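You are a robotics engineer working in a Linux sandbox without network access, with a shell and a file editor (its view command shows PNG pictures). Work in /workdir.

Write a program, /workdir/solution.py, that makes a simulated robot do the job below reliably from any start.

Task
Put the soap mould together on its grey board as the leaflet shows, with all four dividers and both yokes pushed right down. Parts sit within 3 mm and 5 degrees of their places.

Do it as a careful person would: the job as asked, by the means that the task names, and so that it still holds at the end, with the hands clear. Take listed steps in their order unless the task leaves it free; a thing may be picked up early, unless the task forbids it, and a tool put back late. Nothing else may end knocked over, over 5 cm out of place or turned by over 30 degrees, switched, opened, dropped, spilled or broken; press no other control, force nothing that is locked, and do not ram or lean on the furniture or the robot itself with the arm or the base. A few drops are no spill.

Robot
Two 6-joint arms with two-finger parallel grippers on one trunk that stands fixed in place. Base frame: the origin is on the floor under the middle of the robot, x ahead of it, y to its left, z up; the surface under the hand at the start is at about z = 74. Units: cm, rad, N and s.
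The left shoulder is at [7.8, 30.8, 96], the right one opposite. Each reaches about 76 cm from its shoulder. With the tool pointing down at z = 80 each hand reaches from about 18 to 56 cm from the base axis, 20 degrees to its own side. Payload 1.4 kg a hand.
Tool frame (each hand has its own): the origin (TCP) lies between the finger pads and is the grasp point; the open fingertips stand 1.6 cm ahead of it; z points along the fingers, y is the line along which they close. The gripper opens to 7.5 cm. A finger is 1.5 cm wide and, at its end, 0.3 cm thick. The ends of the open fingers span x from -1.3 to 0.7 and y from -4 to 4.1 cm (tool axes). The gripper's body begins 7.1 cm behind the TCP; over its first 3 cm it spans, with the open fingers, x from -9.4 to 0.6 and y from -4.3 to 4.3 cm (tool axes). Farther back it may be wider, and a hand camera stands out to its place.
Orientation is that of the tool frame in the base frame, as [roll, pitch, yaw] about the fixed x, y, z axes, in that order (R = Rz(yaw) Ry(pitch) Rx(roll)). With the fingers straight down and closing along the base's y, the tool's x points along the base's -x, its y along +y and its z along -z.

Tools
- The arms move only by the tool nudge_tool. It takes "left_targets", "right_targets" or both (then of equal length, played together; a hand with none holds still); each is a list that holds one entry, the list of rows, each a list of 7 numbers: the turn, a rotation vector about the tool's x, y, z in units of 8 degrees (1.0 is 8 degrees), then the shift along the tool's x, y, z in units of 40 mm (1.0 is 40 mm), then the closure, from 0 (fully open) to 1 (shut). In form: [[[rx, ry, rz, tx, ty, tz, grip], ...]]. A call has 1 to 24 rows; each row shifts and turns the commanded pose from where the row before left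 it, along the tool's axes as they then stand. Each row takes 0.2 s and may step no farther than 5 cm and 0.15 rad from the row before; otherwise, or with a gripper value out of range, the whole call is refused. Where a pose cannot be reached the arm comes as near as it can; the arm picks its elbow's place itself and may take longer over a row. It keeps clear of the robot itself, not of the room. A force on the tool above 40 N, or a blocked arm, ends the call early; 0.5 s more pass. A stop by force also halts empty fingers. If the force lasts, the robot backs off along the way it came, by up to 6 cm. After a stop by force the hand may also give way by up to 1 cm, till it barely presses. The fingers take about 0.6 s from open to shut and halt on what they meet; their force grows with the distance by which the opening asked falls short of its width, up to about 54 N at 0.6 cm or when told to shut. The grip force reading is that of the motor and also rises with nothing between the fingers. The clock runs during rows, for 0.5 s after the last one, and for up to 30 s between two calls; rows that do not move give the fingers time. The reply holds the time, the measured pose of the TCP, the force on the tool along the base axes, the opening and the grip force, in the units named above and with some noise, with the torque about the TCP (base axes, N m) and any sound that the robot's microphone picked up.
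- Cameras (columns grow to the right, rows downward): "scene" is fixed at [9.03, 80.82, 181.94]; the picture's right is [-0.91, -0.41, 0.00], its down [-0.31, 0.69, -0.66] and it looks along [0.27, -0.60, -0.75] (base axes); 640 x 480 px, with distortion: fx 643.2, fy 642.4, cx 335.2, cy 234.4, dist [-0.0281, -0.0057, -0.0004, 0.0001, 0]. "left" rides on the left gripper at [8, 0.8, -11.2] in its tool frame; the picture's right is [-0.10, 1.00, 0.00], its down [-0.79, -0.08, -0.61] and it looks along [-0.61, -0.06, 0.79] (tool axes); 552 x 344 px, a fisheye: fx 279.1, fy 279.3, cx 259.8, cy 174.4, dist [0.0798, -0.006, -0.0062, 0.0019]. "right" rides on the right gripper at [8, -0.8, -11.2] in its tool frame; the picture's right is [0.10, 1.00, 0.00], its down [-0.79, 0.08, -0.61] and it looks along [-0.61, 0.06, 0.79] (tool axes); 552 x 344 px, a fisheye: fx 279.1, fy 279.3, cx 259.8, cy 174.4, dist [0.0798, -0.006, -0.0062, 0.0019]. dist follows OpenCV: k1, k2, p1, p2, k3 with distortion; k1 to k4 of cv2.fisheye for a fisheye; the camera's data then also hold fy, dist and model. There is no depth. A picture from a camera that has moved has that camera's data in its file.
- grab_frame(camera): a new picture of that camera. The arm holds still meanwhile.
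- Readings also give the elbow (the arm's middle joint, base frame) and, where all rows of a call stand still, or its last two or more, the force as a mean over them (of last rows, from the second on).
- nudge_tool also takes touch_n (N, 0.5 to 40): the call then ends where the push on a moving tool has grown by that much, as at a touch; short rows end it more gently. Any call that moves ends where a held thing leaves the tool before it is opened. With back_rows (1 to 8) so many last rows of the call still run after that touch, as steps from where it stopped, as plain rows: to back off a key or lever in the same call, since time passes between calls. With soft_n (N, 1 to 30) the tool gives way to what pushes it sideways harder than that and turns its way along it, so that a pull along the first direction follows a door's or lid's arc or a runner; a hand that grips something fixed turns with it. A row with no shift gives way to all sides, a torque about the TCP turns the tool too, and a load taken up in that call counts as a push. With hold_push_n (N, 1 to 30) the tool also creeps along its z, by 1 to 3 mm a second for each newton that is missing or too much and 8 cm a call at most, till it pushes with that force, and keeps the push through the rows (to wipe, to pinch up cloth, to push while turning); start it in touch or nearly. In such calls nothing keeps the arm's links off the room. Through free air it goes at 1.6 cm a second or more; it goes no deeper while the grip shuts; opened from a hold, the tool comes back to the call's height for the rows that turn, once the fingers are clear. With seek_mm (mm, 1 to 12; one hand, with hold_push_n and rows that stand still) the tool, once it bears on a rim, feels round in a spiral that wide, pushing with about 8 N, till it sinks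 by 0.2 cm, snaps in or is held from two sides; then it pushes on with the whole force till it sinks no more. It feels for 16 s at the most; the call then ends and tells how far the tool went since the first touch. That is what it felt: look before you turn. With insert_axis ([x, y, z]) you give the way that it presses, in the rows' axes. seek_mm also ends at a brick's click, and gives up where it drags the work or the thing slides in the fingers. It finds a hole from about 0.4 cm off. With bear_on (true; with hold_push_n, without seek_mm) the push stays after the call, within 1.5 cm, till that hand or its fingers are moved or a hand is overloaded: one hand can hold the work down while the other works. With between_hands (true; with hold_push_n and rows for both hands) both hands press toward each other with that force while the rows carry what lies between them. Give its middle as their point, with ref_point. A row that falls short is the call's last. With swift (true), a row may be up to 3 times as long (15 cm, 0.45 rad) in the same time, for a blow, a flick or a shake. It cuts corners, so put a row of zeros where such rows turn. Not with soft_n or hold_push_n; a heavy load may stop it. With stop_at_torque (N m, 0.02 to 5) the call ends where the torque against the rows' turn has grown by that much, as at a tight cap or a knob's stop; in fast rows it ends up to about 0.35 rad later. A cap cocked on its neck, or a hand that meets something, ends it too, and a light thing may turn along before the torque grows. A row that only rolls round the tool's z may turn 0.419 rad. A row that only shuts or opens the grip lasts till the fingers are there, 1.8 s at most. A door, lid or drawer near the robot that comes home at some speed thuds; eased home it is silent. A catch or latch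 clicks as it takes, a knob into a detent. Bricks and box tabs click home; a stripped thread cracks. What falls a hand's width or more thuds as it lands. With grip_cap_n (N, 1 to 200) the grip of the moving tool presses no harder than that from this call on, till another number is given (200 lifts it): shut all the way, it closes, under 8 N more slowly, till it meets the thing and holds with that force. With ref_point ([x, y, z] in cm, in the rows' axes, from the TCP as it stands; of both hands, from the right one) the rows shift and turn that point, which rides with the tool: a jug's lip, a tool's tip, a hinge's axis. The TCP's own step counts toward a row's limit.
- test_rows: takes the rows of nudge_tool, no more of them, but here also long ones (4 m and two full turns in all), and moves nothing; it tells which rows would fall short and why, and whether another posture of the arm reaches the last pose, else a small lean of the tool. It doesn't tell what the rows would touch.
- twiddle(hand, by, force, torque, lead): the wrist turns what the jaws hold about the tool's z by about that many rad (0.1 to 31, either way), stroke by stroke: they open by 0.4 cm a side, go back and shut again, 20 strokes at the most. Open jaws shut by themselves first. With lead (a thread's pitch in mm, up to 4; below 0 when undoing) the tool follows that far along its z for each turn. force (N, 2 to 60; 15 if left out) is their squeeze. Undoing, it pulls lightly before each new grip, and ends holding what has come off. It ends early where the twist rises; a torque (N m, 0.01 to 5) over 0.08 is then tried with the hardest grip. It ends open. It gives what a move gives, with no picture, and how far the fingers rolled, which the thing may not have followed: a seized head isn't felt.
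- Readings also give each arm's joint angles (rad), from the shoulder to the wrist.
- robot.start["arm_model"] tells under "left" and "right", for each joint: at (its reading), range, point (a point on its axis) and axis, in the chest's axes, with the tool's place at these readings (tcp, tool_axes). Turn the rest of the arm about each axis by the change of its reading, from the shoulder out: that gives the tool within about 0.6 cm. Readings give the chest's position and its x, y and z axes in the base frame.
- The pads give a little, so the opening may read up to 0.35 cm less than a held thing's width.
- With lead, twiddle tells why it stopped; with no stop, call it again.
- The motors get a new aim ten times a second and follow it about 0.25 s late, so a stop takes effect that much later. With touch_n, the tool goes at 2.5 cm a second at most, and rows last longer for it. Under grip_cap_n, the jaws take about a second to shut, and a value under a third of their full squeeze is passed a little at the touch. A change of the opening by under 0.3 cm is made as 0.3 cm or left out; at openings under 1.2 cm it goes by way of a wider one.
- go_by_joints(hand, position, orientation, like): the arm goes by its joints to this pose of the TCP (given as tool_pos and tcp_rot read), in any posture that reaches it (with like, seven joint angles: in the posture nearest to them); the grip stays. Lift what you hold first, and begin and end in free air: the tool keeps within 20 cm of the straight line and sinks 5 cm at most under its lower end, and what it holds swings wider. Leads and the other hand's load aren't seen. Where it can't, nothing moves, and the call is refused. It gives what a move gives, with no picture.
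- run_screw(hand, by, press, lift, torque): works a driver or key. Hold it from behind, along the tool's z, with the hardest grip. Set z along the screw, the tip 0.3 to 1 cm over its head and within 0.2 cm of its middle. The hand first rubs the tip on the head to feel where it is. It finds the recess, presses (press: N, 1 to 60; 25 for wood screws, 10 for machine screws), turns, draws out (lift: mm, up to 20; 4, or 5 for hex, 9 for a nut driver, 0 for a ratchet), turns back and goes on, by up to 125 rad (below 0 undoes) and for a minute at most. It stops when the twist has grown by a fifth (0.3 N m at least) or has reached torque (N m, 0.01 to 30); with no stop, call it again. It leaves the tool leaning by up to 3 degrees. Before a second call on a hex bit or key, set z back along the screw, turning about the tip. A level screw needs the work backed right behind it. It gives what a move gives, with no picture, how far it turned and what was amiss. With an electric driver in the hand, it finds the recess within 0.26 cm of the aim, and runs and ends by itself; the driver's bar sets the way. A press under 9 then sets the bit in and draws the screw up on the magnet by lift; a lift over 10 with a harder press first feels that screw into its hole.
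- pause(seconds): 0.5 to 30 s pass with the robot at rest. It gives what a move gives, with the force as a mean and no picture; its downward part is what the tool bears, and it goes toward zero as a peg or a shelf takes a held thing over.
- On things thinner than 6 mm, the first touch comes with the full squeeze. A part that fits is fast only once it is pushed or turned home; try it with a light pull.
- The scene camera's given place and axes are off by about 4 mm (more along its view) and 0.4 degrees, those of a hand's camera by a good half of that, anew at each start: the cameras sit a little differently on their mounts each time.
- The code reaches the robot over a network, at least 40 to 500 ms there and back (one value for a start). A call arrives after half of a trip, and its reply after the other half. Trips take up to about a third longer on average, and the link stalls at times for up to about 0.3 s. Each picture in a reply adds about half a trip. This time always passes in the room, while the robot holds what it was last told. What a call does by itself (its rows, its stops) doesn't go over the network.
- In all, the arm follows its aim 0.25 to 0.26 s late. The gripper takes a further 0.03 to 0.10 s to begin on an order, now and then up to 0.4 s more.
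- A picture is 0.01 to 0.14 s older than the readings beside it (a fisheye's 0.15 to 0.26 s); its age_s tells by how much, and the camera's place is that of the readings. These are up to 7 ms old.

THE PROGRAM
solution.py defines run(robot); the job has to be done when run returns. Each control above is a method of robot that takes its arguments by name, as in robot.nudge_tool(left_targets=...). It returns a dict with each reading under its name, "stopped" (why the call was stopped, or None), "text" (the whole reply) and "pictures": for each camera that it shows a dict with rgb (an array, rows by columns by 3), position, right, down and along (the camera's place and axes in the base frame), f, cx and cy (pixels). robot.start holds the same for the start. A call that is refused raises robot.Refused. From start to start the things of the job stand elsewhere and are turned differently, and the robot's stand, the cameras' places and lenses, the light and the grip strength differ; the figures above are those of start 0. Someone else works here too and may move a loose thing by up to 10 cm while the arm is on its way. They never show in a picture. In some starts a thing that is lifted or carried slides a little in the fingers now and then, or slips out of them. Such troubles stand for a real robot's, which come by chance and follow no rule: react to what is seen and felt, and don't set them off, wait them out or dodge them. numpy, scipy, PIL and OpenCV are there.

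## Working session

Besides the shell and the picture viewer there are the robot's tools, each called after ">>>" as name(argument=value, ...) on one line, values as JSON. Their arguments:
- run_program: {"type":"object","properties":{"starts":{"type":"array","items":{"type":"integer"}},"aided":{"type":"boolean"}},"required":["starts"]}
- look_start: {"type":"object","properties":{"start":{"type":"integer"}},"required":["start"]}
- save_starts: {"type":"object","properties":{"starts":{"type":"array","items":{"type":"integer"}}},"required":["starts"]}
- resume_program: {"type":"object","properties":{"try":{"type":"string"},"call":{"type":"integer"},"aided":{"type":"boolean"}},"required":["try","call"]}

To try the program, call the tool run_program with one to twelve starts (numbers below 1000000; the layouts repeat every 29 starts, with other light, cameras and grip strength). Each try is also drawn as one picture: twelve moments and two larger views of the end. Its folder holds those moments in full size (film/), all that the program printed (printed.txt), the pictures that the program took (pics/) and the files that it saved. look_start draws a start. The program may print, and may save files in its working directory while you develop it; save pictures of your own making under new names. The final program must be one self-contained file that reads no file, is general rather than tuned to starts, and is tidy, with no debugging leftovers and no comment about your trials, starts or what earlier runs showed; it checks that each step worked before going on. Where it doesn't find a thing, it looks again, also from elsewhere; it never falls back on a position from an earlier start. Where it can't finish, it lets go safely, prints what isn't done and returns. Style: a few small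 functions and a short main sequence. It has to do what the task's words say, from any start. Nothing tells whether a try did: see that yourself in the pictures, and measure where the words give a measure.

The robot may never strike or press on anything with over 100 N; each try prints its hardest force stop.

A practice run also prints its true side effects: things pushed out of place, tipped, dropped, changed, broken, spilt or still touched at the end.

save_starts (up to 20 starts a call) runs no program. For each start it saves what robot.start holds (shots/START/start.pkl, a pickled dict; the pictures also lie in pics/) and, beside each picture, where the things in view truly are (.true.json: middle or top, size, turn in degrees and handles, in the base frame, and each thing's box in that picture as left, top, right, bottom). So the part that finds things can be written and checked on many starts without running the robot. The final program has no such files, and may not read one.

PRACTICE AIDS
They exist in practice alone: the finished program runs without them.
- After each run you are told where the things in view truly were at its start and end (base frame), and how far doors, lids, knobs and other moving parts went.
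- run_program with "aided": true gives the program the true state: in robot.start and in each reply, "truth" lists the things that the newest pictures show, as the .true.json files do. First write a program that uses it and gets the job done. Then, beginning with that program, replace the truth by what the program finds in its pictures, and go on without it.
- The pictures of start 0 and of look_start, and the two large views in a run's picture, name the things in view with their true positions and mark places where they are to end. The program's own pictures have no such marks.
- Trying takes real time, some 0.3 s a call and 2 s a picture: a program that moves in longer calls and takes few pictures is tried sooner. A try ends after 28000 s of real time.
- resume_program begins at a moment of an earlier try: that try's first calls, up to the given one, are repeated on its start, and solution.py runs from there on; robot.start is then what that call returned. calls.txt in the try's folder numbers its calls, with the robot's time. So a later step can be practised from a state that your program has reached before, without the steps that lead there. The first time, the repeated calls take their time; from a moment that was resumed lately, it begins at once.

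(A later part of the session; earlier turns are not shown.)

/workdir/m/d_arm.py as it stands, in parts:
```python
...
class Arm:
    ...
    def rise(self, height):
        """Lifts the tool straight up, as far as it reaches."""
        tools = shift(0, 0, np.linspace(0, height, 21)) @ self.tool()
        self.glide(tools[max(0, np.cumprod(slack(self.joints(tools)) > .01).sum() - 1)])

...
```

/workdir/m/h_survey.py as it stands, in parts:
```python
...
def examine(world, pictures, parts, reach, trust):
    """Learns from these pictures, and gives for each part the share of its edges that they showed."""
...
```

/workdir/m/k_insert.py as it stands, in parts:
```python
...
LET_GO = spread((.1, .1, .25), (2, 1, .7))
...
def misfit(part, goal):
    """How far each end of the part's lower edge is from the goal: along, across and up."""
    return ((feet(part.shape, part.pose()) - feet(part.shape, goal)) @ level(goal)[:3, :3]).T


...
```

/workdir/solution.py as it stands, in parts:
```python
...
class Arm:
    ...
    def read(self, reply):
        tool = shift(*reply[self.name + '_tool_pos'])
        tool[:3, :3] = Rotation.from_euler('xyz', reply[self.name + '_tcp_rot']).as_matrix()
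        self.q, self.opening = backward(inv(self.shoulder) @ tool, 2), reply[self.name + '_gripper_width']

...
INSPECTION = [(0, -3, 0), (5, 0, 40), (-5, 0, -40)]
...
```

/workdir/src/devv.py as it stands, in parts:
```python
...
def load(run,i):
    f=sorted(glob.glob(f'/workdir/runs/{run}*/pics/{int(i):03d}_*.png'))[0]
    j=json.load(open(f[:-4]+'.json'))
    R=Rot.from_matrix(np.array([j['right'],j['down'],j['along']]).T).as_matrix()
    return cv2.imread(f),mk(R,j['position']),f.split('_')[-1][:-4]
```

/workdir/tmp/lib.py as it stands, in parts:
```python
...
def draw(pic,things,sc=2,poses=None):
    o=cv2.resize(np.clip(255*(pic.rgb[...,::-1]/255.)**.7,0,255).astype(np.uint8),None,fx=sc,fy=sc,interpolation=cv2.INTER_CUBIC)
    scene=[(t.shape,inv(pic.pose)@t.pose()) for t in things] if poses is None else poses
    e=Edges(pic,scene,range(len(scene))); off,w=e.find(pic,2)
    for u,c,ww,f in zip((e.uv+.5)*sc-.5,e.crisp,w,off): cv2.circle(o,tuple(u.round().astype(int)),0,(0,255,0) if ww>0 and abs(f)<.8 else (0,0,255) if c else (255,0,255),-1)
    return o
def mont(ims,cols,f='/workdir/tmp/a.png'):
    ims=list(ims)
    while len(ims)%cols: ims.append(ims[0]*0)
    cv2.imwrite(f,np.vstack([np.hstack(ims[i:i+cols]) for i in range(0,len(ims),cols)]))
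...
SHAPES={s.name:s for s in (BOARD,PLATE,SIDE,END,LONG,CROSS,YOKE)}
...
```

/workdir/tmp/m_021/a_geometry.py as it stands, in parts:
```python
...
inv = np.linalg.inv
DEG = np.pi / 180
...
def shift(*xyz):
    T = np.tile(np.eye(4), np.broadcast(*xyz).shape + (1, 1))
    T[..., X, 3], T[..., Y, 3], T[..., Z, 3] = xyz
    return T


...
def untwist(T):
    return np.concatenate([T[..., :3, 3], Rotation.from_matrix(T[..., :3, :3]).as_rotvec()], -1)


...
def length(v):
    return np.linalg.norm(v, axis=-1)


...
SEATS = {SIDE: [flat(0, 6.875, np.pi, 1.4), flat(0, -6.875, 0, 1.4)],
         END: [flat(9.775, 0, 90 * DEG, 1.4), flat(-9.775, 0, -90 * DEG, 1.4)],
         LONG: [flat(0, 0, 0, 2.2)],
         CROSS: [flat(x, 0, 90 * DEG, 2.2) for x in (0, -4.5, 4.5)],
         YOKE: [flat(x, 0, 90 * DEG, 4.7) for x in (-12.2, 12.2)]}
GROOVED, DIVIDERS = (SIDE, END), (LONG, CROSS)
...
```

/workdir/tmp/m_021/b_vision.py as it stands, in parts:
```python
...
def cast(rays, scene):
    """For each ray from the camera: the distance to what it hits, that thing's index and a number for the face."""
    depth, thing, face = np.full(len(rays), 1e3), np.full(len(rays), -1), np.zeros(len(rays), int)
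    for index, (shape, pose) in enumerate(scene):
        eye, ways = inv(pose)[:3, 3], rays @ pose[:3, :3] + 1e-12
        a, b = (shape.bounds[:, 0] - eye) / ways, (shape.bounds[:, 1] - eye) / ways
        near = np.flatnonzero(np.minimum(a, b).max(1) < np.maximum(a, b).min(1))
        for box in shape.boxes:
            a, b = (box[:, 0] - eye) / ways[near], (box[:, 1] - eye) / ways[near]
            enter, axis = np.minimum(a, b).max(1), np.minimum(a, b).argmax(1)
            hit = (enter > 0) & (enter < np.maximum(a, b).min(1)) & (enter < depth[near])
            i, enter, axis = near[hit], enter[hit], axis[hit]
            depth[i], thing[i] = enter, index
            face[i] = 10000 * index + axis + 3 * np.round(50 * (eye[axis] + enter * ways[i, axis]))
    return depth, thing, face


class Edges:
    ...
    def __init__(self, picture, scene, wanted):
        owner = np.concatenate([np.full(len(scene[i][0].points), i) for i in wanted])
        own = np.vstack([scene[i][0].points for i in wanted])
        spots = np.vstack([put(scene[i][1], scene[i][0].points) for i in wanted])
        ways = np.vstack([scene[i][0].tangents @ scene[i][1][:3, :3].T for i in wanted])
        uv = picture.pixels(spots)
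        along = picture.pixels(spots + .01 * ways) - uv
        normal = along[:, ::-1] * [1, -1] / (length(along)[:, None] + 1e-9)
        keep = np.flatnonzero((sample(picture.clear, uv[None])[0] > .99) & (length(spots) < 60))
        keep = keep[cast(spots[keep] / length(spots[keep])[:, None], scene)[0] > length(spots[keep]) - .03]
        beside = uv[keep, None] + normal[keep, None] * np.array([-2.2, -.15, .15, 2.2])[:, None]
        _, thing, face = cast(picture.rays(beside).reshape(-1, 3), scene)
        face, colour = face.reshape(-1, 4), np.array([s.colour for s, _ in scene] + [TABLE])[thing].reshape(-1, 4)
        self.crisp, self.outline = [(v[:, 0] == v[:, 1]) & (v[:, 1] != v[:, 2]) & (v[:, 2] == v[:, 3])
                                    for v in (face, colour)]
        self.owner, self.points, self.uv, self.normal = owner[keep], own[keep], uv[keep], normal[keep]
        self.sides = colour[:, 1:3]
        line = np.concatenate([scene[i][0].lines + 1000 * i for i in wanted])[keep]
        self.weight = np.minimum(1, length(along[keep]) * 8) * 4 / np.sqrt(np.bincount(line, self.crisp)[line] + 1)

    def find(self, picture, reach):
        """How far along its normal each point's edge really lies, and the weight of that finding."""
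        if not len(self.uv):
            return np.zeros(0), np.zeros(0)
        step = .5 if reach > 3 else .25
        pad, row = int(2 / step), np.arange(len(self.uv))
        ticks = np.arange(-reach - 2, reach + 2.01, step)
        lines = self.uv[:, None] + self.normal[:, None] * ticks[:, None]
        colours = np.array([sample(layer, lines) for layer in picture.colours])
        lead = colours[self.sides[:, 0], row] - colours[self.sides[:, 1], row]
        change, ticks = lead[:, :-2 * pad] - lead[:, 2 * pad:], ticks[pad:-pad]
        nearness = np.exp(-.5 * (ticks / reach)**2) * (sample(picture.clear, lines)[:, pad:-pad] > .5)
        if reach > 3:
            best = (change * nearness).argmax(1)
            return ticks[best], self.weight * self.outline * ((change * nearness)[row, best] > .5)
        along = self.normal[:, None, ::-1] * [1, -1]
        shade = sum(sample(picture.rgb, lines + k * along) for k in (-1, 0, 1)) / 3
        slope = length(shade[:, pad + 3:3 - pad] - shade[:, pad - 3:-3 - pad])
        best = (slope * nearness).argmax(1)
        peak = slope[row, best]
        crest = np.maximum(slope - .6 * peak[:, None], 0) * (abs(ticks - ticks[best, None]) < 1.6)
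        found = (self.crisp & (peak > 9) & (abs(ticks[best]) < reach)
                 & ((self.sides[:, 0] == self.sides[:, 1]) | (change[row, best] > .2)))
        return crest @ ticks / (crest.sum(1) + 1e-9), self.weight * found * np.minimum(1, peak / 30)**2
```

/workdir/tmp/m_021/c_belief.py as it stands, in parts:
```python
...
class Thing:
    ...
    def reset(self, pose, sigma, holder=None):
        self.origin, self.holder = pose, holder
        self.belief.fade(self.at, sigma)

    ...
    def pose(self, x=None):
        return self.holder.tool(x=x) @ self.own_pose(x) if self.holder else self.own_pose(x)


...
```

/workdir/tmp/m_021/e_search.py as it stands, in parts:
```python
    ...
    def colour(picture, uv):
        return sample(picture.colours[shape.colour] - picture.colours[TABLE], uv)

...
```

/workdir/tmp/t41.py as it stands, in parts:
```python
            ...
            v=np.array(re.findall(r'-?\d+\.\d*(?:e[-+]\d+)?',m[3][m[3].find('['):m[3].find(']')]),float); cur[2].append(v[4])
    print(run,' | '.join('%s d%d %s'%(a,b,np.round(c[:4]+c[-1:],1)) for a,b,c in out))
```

View /workdir/tmp/a.png

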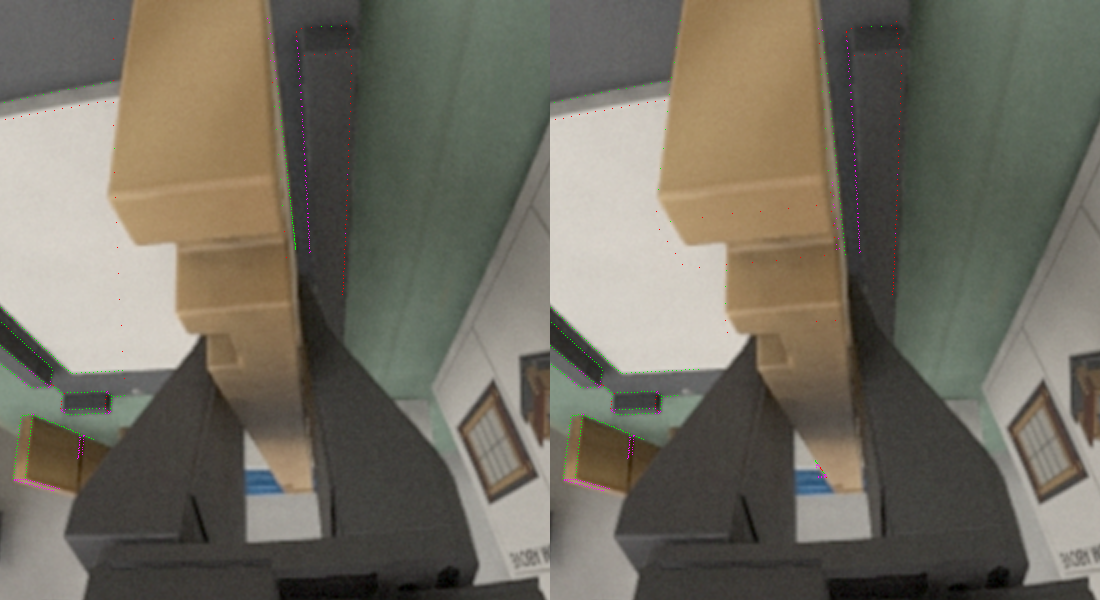

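```bash
cd /workdir && cat > tmp/replay.py <<'E'
"""replay.py RUN fn : re-runs the run's own program on its log; pickles world(+pictures) when fn is entered"""
import sys,glob,pickle,cv2,os,copy
import numpy as np
run=sys.argv[1]; d=f'/workdir/runs/{run}'
src=open(d+'/solution.py').read().split('\n_notes = []')[0]
exec(src); note=lambda *a:None; describe=lambda m:''
st,L=pickle.load(open(d+'/log.pkl','rb')); fs=[f for f in sorted(glob.glob(d+'/pics/*.png'),key=lambda f:int(f.split('/')[-1].split('_')[0])) if '/000_' not in f]
class R:
    start=st; i=0; k=0; Refused=KeyError
    def __getattr__(s,name):
        if name.startswith('__'): raise AttributeError(name)
        def call(**kw):
            n,k,r=L[R.i]; R.i+=1; assert n==name,(R.i,n,name)
            if n=='grab_frame':
                r['pictures'][k['camera']]['rgb']=cv2.imread(fs[R.k])[...,::-1].copy(); R.k+=1
            return r
        return call
_look=look_round
def look_round(world,spots):
    if spots is not INSPECTION: return _look(world,spots)
    P=_look(world,spots)
    for a in world.arms: a.robot=None
    names={id(s):n for n,s in globals().items() if isinstance(s,Shape)}
    pickle.dump((world,P),open(f'/workdir/tmp/confirm_{run}.pkl','wb')); print(run,'saved at',R.i); sys.exit()
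globals()['run'](R()) if callable(globals()['run']) else 0
E
sed -i 's/^run=sys.argv\[1\]; d=f.\/workdir\/runs\/{run}./RUN=sys.argv[1]; d=f"\/workdir\/runs\/{RUN}"/; s/confirm_{run}/confirm_{RUN}/; s/print(run,/print(RUN,/' tmp/replay.py
export OMP_NUM_THREADS=1 OPENBLAS_NUM_THREADS=1; time (for s in 69 89 61 62 77 85 58 31 30 55 42 74; do echo 022_start$s; done | xargs -P2 -n1 python3 tmp/replay.py 2>&1 | tail -20)
```

```text
022_start69 saved at 459
Trying again: the side has slid too far in the fingers.
022_start89 saved at 653
Trying again: the yoke is not where it was.
022_start61 saved at 505
022_start62 saved at 559
022_start77 saved at 486
022_start85 saved at 490
022_start58 saved at 492
Trying again: the yoke is not where it was.
022_start31 saved at 492
022_start30 saved at 480
022_start55 saved at 430
022_start42 saved at 542
Trying again: the yoke is not where it was.
022_start74 saved at 539
real	6m57.480s
user	13m0.005s
sys	0m3.257s
```

```bash
cd /workdir && cat > tmp/t45.py <<'E'
exec(open('/workdir/tmp/lib.py').read())
note=lambda *a:None
def load(run):
    w,P=pickle.load(open(f'/workdir/tmp/confirm_{run}.pkl','rb'))
    for t in w.board+w.parts: t.shape=SHAPES[t.shape.name]
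    return w,P
if __name__=='__main__':
    w,P=load(sys.argv[1]); parts=[p for p in w.parts]
    for p in parts: p.reset(p.pose(),LET_GO)
    examine(w,P,parts,6,.03); sh=examine(w,P,parts,3,1)
    for p,s in zip(parts,sh): print(p.shape.name,round(s,2),misfit(p,p.seat).ravel()[1:]*10,untwist(inv(p.seat)@p.pose())[3]/DEG)
    print([(p.arm.name,p.pose[:3,3]) for p in P])
    mont([draw(p,w.board+w.parts,4)[150:950,600:1600] for p in P],2)
E
python3 tmp/t45.py 022_start69
```

```text
side 0.95 [-0.19 -0.01 -0.12 -0.86 -0.24] -0.22160370229249096
side 0.94 [-1.07  1.39 -0.17 -0.31 -0.25] 0.25211408943891056
end 0.97 [ 0.79 -0.76 -0.84  0.43  0.02] -0.5729269943486186
end 0.97 [-0.35 -0.62 -1.21 -0.58 -0.43] -0.8851899756723585
long divider 0.97 [ 0.58  0.73  1.16 -0.13 -0.8 ] 0.45967423481318564
cross divider 0.54 [0.48 0.88 0.9  4.01 3.72] 0.7634208240724133
cross divider 0.75 [ 0.02 -0.3  -0.28 -0.08  0.04] -0.06024674608781796
cross divider 0.44 [0.38 1.58 1.26 0.   0.83] -0.9816131362117071
yoke 0.87 [ 0.28  0.35 -0.3  -0.15  0.1 ] -0.0512976626960673
yoke 0.84 [-0.31  0.73 -0.5  -1.38 -0.09] -0.2454273035891443
[('right', array([ 7.49, -9.89, 30.74])), ('right', array([15.26, -1.98, 30.68])), ('left', array([-14.93,  -1.13,  30.  ]))]
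```

View /workdir/tmp/a.png

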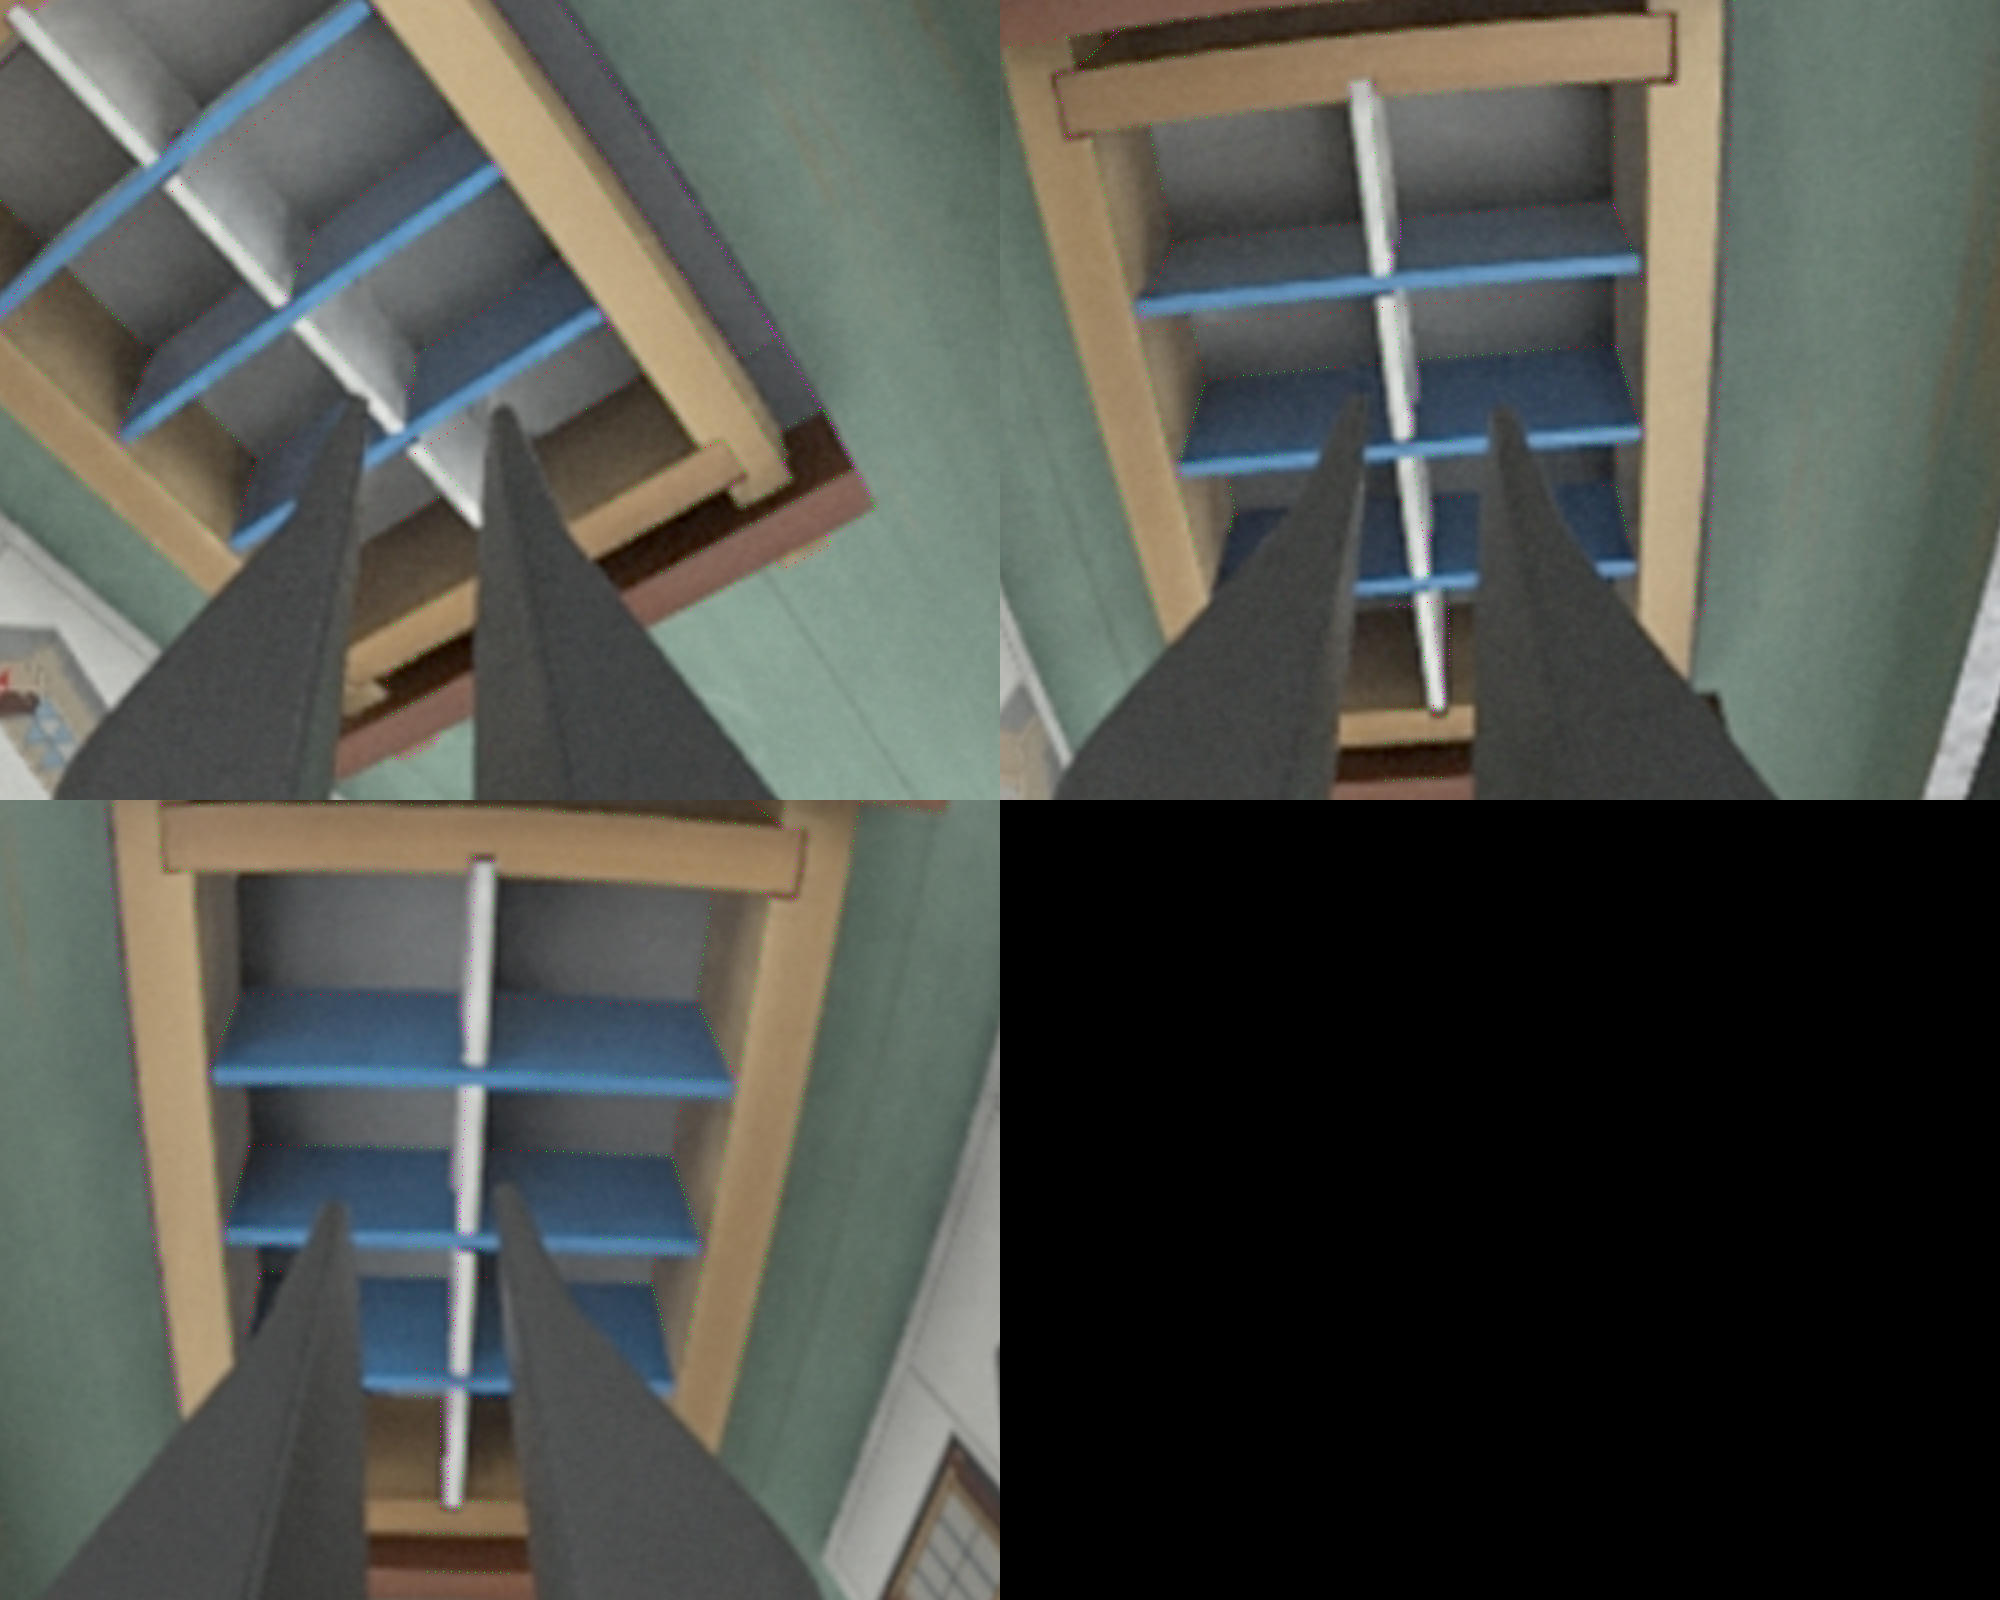

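```bash
cd /workdir && cat > tmp/t46.py <<'E'
__name__='x'; exec(open('/workdir/tmp/t45.py').read())
for f in sorted(glob.glob('tmp/confirm_022*.pkl'))[int(sys.argv[1])::2]:
    run=f[12:-4]; w,P=load(run); parts=[p for s in SEATS for p in w.parts if p.shape is s]; x,PP=w.belief.x.copy(),w.belief.P.copy()
    for p in parts: p.reset(p.seat,LET_GO)
    examine(w,P,parts,3,.03); sh=examine(w,P,parts,3,1)
    print(run,' '.join('%.2f/%.1f'%(s,abs(misfit(p,p.seat)).max()*10) for p,s in zip(parts,sh)))
    o=[]
    for k in (0,2,4,6,8):
      for dz in (.4,.8):
        w.belief.x,w.belief.P=x.copy(),PP.copy()
        for p in parts: p.reset(p.seat,LET_GO)
        p=parts[k]; h=shift(0,0,-dz)@p.seat; p.reset(h,LET_GO)
        examine(w,P,parts,3,.03); sh=examine(w,P,parts,3,1); o.append('%.2f/%.1f'%(sh[k],abs(misfit(p,h)).max()*10))
    print('     proud 4, 8 mm:',' '.join(o))
E
export OMP_NUM_THREADS=1; (python3 tmp/t46.py 0 > tmp/o0 & python3 tmp/t46.py 1 > tmp/o1; wait); cat tmp/o0 tmp/o1
```

```text
022_start30 0.94/0.5 1.00/0.8 0.98/0.6 0.86/0.8 0.98/1.0 0.84/0.6 0.99/0.8 0.94/0.4 0.94/0.7 0.88/1.4
     proud 4, 8 mm: 0.94/3.7 0.26/1.8 0.97/3.5 0.95/7.2 0.98/3.5 0.35/3.7 0.99/3.7 0.41/0.6 0.94/4.0 0.95/7.8
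022_start42 0.98/0.3 0.88/0.5 0.97/1.1 0.97/0.6 0.94/1.3 0.96/0.5 0.80/0.7 0.76/0.6 0.92/1.1 0.81/1.2
     proud 4, 8 mm: 0.98/3.9 0.97/7.2 0.96/4.2 0.92/7.9 0.98/4.0 0.98/7.4 0.80/4.0 0.89/7.7 0.92/3.4 0.91/6.6
022_start58 0.94/0.4 0.99/0.5 0.88/0.5 0.98/1.3 0.81/0.8 0.82/1.4 0.82/1.5 0.83/1.0 0.86/1.1 0.78/0.6
     proud 4, 8 mm: 0.94/4.4 0.22/1.7 0.90/4.2 0.46/0.4 0.84/4.1 0.89/8.1 0.34/1.1 0.30/0.3 0.86/4.3 0.86/8.3
022_start62 0.99/0.3 0.91/0.5 0.92/1.0 0.91/0.7 0.96/1.8 0.94/1.0 0.96/1.3 0.82/0.9 0.90/0.7 0.83/1.5
     proud 4, 8 mm: 0.99/4.0 0.99/8.0 0.92/3.3 0.47/0.5 0.97/3.6 0.97/7.1 0.97/3.8 0.35/3.2 0.89/3.7 0.90/7.7
022_start74 0.98/0.4 0.87/0.4 0.92/0.9 0.93/0.7 0.89/1.0 0.78/0.9 0.95/1.0 0.69/0.5 0.82/1.0 0.89/0.7
     proud 4, 8 mm: 0.98/4.4 0.98/8.1 0.93/3.8 0.49/0.5 0.95/3.8 0.27/3.9 0.95/3.8 0.36/0.7 0.83/3.7 0.83/7.0
022_start85 0.97/0.7 0.88/0.9 0.89/1.2 0.96/1.1 0.91/1.1 0.87/1.5 0.39/4.1 0.97/1.0 0.89/0.8 0.83/1.7
     proud 4, 8 mm: 0.97/4.6 0.98/8.7 0.89/2.9 0.46/1.6 0.93/4.3 0.41/1.6 0.37/0.7 0.35/2.5 0.89/3.6 0.88/7.6
022_start31 0.96/0.8 0.90/0.6 0.99/1.0 0.92/1.2 0.91/0.8 0.75/1.0 0.67/0.3 0.82/0.9 0.85/0.8 0.91/0.5
     proud 4, 8 mm: 0.96/4.5 0.95/8.2 0.99/4.2 0.57/2.6 0.95/3.3 0.87/5.8 0.80/3.7 0.82/7.6 0.86/3.9 0.49/4.6
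022_start55 0.95/0.6 0.93/0.5 0.95/0.8 0.88/0.7 0.90/1.1 0.91/2.0 0.89/0.9 0.74/1.3 0.83/1.3 0.79/1.0
     proud 4, 8 mm: 0.95/4.5 0.97/8.2 0.95/3.8 0.96/7.7 0.94/4.3 0.93/8.2 0.95/3.1 0.36/0.8 0.83/3.5 0.82/6.8
022_start61 0.96/1.0 0.97/0.7 0.92/0.8 0.95/0.5 0.89/0.8 0.81/0.6 0.71/0.4 0.85/0.5 0.88/1.2 0.85/0.9
     proud 4, 8 mm: 0.98/3.1 0.98/7.1 0.91/3.4 0.49/1.6 0.94/4.1 0.62/3.4 0.74/4.2 0.82/7.8 0.88/3.3 0.87/6.5
022_start69 0.95/1.8 0.93/1.6 0.97/0.4 0.96/1.3 0.98/1.4 0.68/0.5 0.76/0.4 0.74/0.7 0.87/0.3 0.86/1.0
     proud 4, 8 mm: 0.99/3.3 0.97/5.6 0.97/4.2 0.61/2.4 0.98/3.6 0.62/2.8 0.79/3.8 0.85/7.4 0.85/3.9 0.49/1.3
022_start77 0.99/0.8 0.89/0.9 0.97/0.9 0.93/1.0 0.97/1.7 0.63/0.4 0.53/5.8 0.57/0.4 0.85/1.0 0.83/1.5
     proud 4, 8 mm: 0.98/4.1 0.99/7.8 0.76/2.6 0.64/4.5 0.96/3.5 0.98/7.5 0.94/3.8 0.89/7.5 0.85/3.7 0.53/4.7
022_start89 0.98/0.7 0.90/0.9 0.98/0.7 0.94/1.0 0.98/0.8 0.77/0.7 0.79/0.4 0.70/0.6 0.91/0.9 0.89/0.7
     proud 4, 8 mm: 0.95/3.9 0.98/8.0 0.98/3.9 0.56/2.5 0.98/3.1 0.61/1.0 0.85/3.7 0.85/7.6 0.89/3.3 0.89/7.1
```

```bash
cd /workdir && cat > tmp/t46.py <<'E'
__name__='x'; exec(open('/workdir/tmp/t45.py').read())
for f in sorted(glob.glob('tmp/confirm_022*.pkl'))[int(sys.argv[1])::2]:
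    run=f[12:-4]; w,P=load(run); parts=[p for s in SEATS for p in w.parts if p.shape is s]; x,PP=w.belief.x.copy(),w.belief.P.copy()
    o=[]
    for aside in (0,.12,-.12):
        w.belief.x,w.belief.P=x.copy(),PP.copy()
        for p in parts: p.reset(p.seat@shift(0,aside,0),LET_GO)
        examine(w,P,parts,3,.03); sh=examine(w,P,parts,3,1)
        o.append(' '.join('%.2f/%.1f'%(s,abs(misfit(p,p.seat)).max()*10) for p,s in list(zip(parts,sh))[4:8]))
    print(run,' | '.join(o))
E
export OMP_NUM_THREADS=1; (python3 tmp/t46.py 0 > tmp/o0 & python3 tmp/t46.py 1 > tmp/o1; wait); cat tmp/o0 tmp/o1
```

```text
022_start30 0.98/1.0 0.84/0.6 0.99/0.8 0.94/0.4 | 0.98/1.6 0.84/0.8 0.99/0.7 0.95/0.6 | 0.98/1.1 0.78/0.6 0.97/1.0 0.95/0.6
022_start42 0.94/1.3 0.96/0.5 0.80/0.7 0.76/0.6 | 0.95/1.3 0.96/0.5 0.87/0.3 0.88/0.9 | 0.98/0.9 0.46/3.5 0.80/1.0 0.76/0.3
022_start58 0.81/0.8 0.82/1.4 0.82/1.5 0.83/1.0 | 0.85/0.9 0.79/1.6 0.79/1.9 0.85/1.2 | 0.83/0.7 0.81/1.1 0.31/3.3 0.43/3.3
022_start62 0.96/1.8 0.94/1.0 0.96/1.3 0.82/0.9 | 0.94/2.0 0.94/1.3 0.96/1.5 0.83/1.2 | 0.95/1.2 0.94/0.6 0.49/3.3 0.86/0.5
022_start74 0.89/1.0 0.78/0.9 0.95/1.0 0.69/0.5 | 0.86/1.1 0.73/1.2 0.92/1.1 0.66/0.5 | 0.89/1.0 0.80/0.5 0.47/3.2 0.77/1.0
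022_start85 0.91/1.1 0.87/1.5 0.39/4.1 0.97/1.0 | 0.34/1.7 0.85/1.9 0.94/2.1 0.97/1.2 | 0.89/1.0 0.31/3.3 0.41/3.8 0.83/0.6
022_start31 0.91/0.8 0.75/1.0 0.67/0.3 0.82/0.9 | 0.90/0.7 0.69/0.3 0.72/1.1 0.83/0.7 | 0.91/0.8 0.74/1.5 0.66/0.5 0.82/1.2
022_start55 0.90/1.1 0.91/2.0 0.89/0.9 0.74/1.3 | 0.35/4.6 0.91/2.1 0.80/1.6 0.73/2.0 | 0.90/1.0 0.42/4.3 0.91/1.0 0.84/0.5
022_start61 0.89/0.8 0.81/0.6 0.71/0.4 0.85/0.5 | 0.86/0.8 0.80/0.8 0.71/0.7 0.74/1.7 | 0.86/0.7 0.85/0.4 0.72/0.7 0.79/1.3
022_start69 0.98/1.4 0.68/0.5 0.76/0.4 0.74/0.7 | 0.96/1.4 0.77/1.6 0.75/0.1 0.40/2.7 | 0.99/1.6 0.62/1.2 0.76/0.8 0.75/1.2
022_start77 0.97/1.7 0.63/0.4 0.53/5.8 0.57/0.4 | 0.93/1.7 0.59/0.4 0.50/5.4 0.33/4.0 | 0.96/1.1 0.66/0.9 0.50/5.4 0.60/0.9
022_start89 0.98/0.8 0.77/0.7 0.79/0.4 0.70/0.6 | 0.91/0.7 0.82/2.1 0.76/0.7 0.78/1.9 | 0.98/0.7 0.66/1.6 0.74/0.2 0.63/1.2
```

```bash
cd /workdir && cat > tmp/t47.py <<'E'
__name__='x'; exec(open('/workdir/tmp/t45.py').read())
w,P=load(sys.argv[1]); parts=[p for s in SEATS for p in w.parts if p.shape is s]
for p in parts: p.reset(p.seat,LET_GO)
examine(w,P,parts,3,.03); sh=examine(w,P,parts,3,1)
for p,s in list(zip(parts,sh))[4:8]: print(p.shape.name,round(s,2),misfit(p,p.seat).ravel()[1:]*10,untwist(inv(p.seat)@p.pose())[3]/DEG)
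print([(p.arm.name,p.pose[:3,3]) for p in P])
mont([cv2.dilate(draw(p,w.board+w.parts,4)[150:850,700:1500],np.ones((2,2))) for p in P],2)
E
python3 tmp/t47.py 022_start77
```

```text
long divider 0.97 [ 0.08  0.52  1.72 -0.46 -0.55] 0.7459993392640073
cross divider 0.63 [ 0.03 -0.45 -0.36  0.3   0.39] -0.1678733573980675
cross divider 0.54 [-0.62 -1.23 -0.99  5.61  5.94] -0.7843505174913405
cross divider 0.56 [ 0.44  0.15 -0.03  0.48  0.44] -0.2765497401829343
[('right', array([  6.03, -14.28,  29.79])), ('right', array([16.32, -5.97, 29.67])), ('right', array([ -7.21, -17.42,  26.62]))]
```

View /workdir/tmp/a.png

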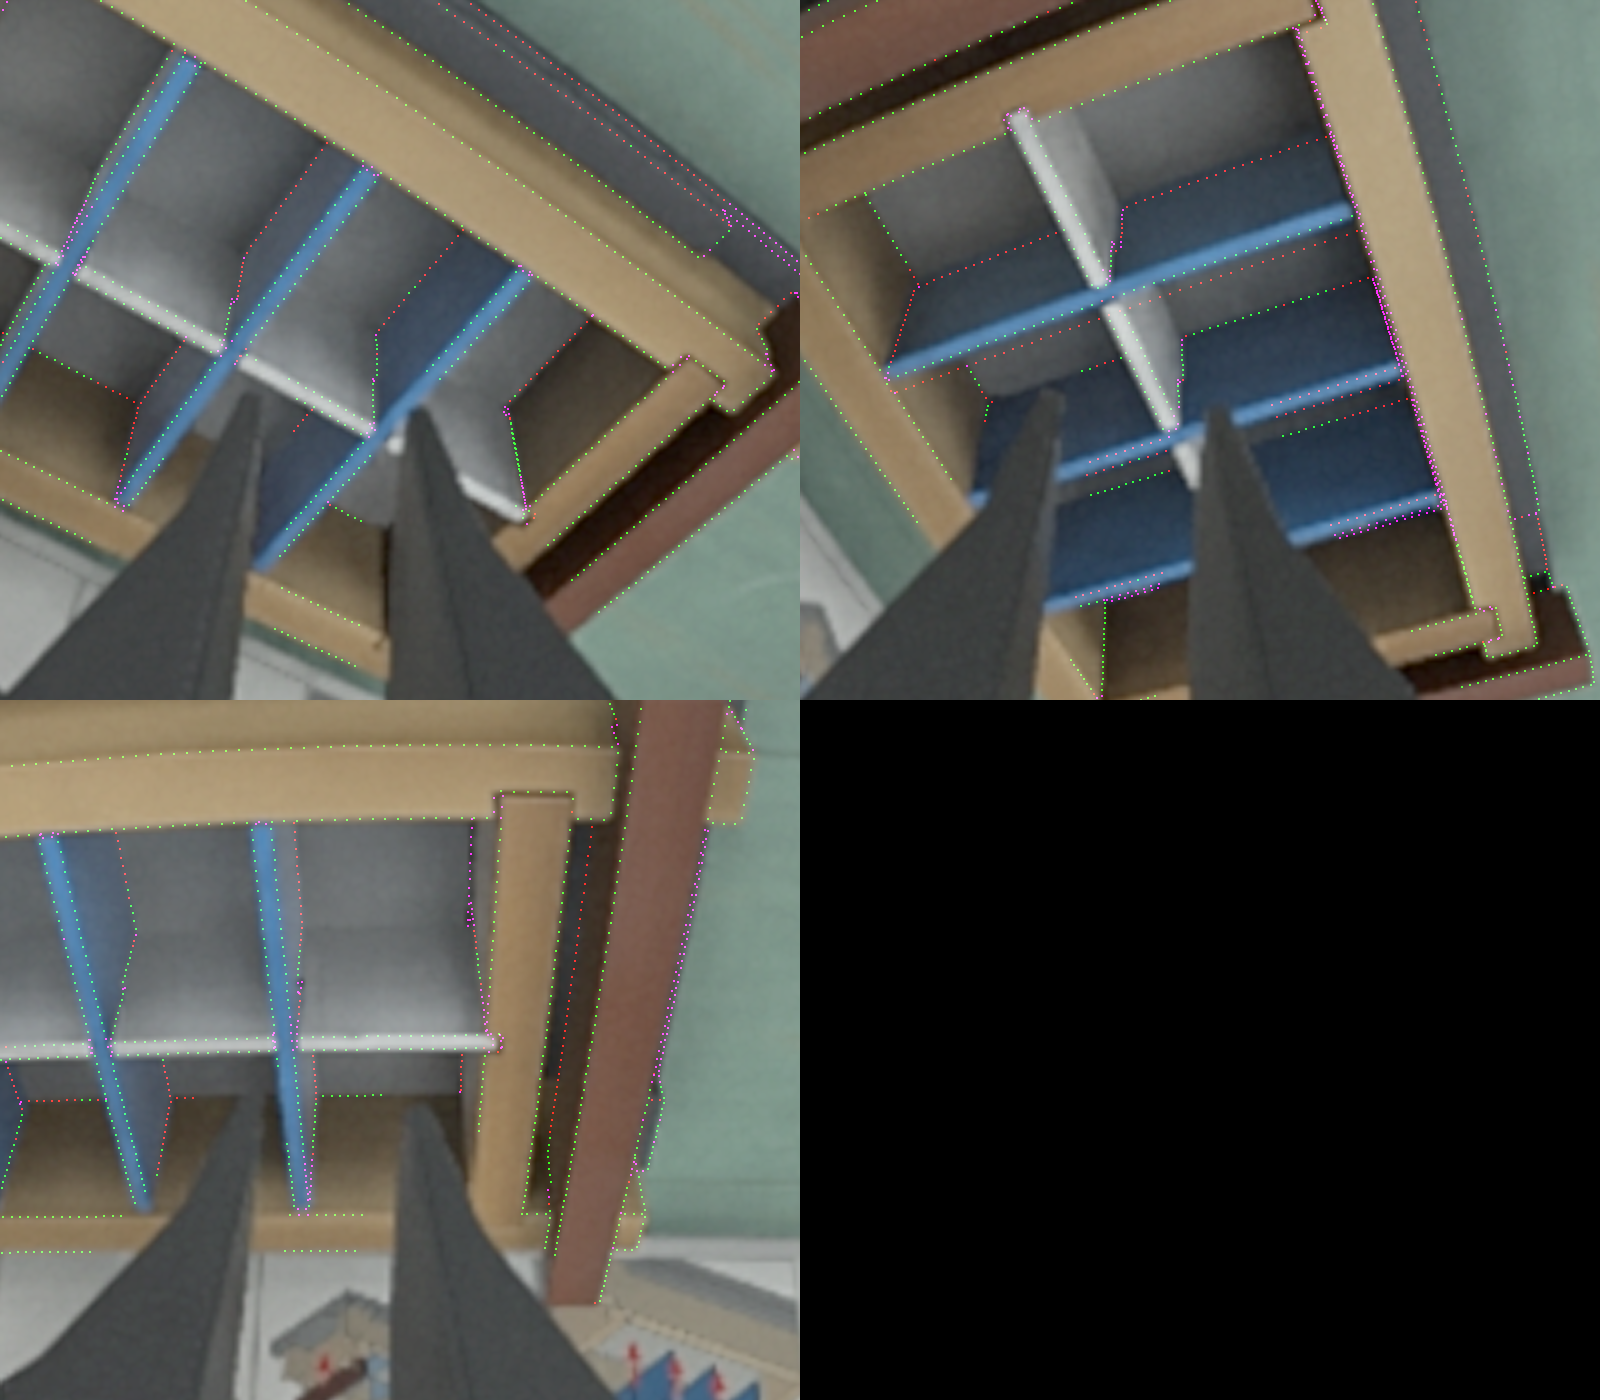

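```bash
cd /workdir && python3 - <<'E'
def sub(f,a,b):
    s=open('m/'+f).read(); assert s.count(a)==1,(f,a,s.count(a)); open('m/'+f,'w').write(s.replace(a,b))
sub('b_vision.py',"face[i] = 10000 * index + axis","face[i] = 9000 * index + axis")
sub('b_vision.py','''that thing's index and a number for the face."""''','''that thing's index and a number for the face,
    which leaves the face's axis when divided by three."""''')
sub('b_vision.py',"""        self.sides = colour[:, 1:3]
""","""        self.sides = colour[:, 1:3]
        thin = np.array([s in DIVIDERS for s, _ in scene])[self.owner] & (colour[:, 1] == colour[:, 2])
        self.brighter = thin * np.diff(1 * (face[:, 1:3] % 3 == Z))[:, 0]  # a divider's top catches the most light
""")
sub('b_vision.py',"""        slope = length(shade[:, pad + 3:3 - pad] - shade[:, pad - 3:-3 - pad])
""","""        rise = shade[:, pad + 3:3 - pad] - shade[:, pad - 3:-3 - pad]
        slope = length(rise) * (self.brighter[:, None] * rise.sum(-1) >= 0)
""")
E
cat > tmp/t46.py <<'E'
__name__='x'; exec(open('/workdir/tmp/t45.py').read())
for f in sorted(glob.glob('tmp/confirm_022*.pkl'))[int(sys.argv[1])::2]:
    run=f[12:-4]; w,P=load(run); parts=[p for s in SEATS for p in w.parts if p.shape is s]; x,PP=w.belief.x.copy(),w.belief.P.copy()
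    o=[]
    for aside,reach in (0,3),(-.12,3),(0,12):
        w.belief.x,w.belief.P=x.copy(),PP.copy()
        for p in parts: p.reset(p.seat@shift(0,aside,0),LET_GO)
        examine(w,P,parts,reach,.03); sh=examine(w,P,parts,3,1)
        o.append(' '.join('%.2f/%.1f'%(s,abs(misfit(p,p.seat)).max()*10) for p,s in list(zip(parts,sh))[4:8]))
    print(run,' | '.join(o))
E
export OMP_NUM_THREADS=1; (python3 tmp/t46.py 0 > tmp/o0 & python3 tmp/t46.py 1 > tmp/o1; wait); cat tmp/o0 tmp/o1
```

```text
022_start30 0.98/0.9 0.85/0.6 0.97/0.8 0.94/0.4 | 0.98/1.0 0.73/0.6 0.91/1.0 0.95/0.6 | 0.98/1.0 0.86/0.6 0.96/0.8 0.94/0.4
022_start42 0.94/0.9 0.97/0.5 0.80/0.7 0.76/0.6 | 0.97/1.0 0.96/0.5 0.80/1.0 0.77/0.3 | 0.93/0.9 0.97/0.5 0.80/0.7 0.76/0.6
022_start58 0.77/0.8 0.82/1.4 0.82/1.5 0.85/1.0 | 0.77/0.7 0.82/1.0 0.76/0.4 0.34/2.9 | 0.78/0.8 0.83/1.3 0.82/1.5 0.84/1.0
022_start62 0.94/1.4 0.93/1.0 0.96/1.3 0.80/0.9 | 0.96/1.2 0.90/0.5 0.96/1.1 0.79/0.5 | 0.97/1.4 0.94/1.0 0.96/1.4 0.81/0.9
022_start74 0.87/1.2 0.79/0.9 0.95/0.9 0.70/0.5 | 0.94/1.1 0.77/0.4 0.94/0.4 0.70/1.0 | 0.88/1.1 0.75/0.9 0.96/1.0 0.69/0.6
022_start85 0.82/0.9 0.84/1.5 0.94/1.4 0.93/1.0 | 0.82/1.2 0.75/0.6 0.32/4.4 0.93/0.9 | 0.83/0.9 0.78/1.5 0.94/1.9 0.90/0.9
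022_start31 0.79/0.7 0.74/1.1 0.72/0.2 0.83/0.9 | 0.77/0.5 0.74/1.5 0.66/0.5 0.81/1.2 | 0.77/0.7 0.74/1.0 0.68/0.3 0.82/0.9
022_start55 0.82/1.0 0.91/2.0 0.88/0.9 0.74/1.3 | 0.83/0.9 0.81/0.6 0.84/0.8 0.71/0.4 | 0.80/1.1 0.93/2.0 0.90/0.9 0.76/1.3
022_start61 0.85/1.0 0.81/0.5 0.72/0.4 0.79/0.5 | 0.89/0.9 0.82/0.3 0.70/0.7 0.78/1.3 | 0.85/0.8 0.81/0.6 0.72/0.5 0.80/0.4
022_start69 0.97/1.5 0.69/0.5 0.75/0.4 0.74/0.5 | 0.96/1.7 0.62/1.2 0.75/0.8 0.76/0.9 | 0.94/1.0 0.69/0.7 0.75/0.4 0.75/0.5
022_start77 0.94/1.1 0.84/0.5 0.96/1.2 0.75/0.4 | 0.98/0.8 0.87/0.8 0.96/1.4 0.74/0.7 | 0.86/1.1 0.86/0.5 0.96/1.3 0.75/0.5
022_start89 0.97/0.8 0.75/0.7 0.80/0.4 0.70/0.6 | 0.97/0.9 0.69/1.6 0.74/0.2 0.63/1.3 | 0.94/0.8 0.76/0.7 0.78/0.4 0.70/0.6
```

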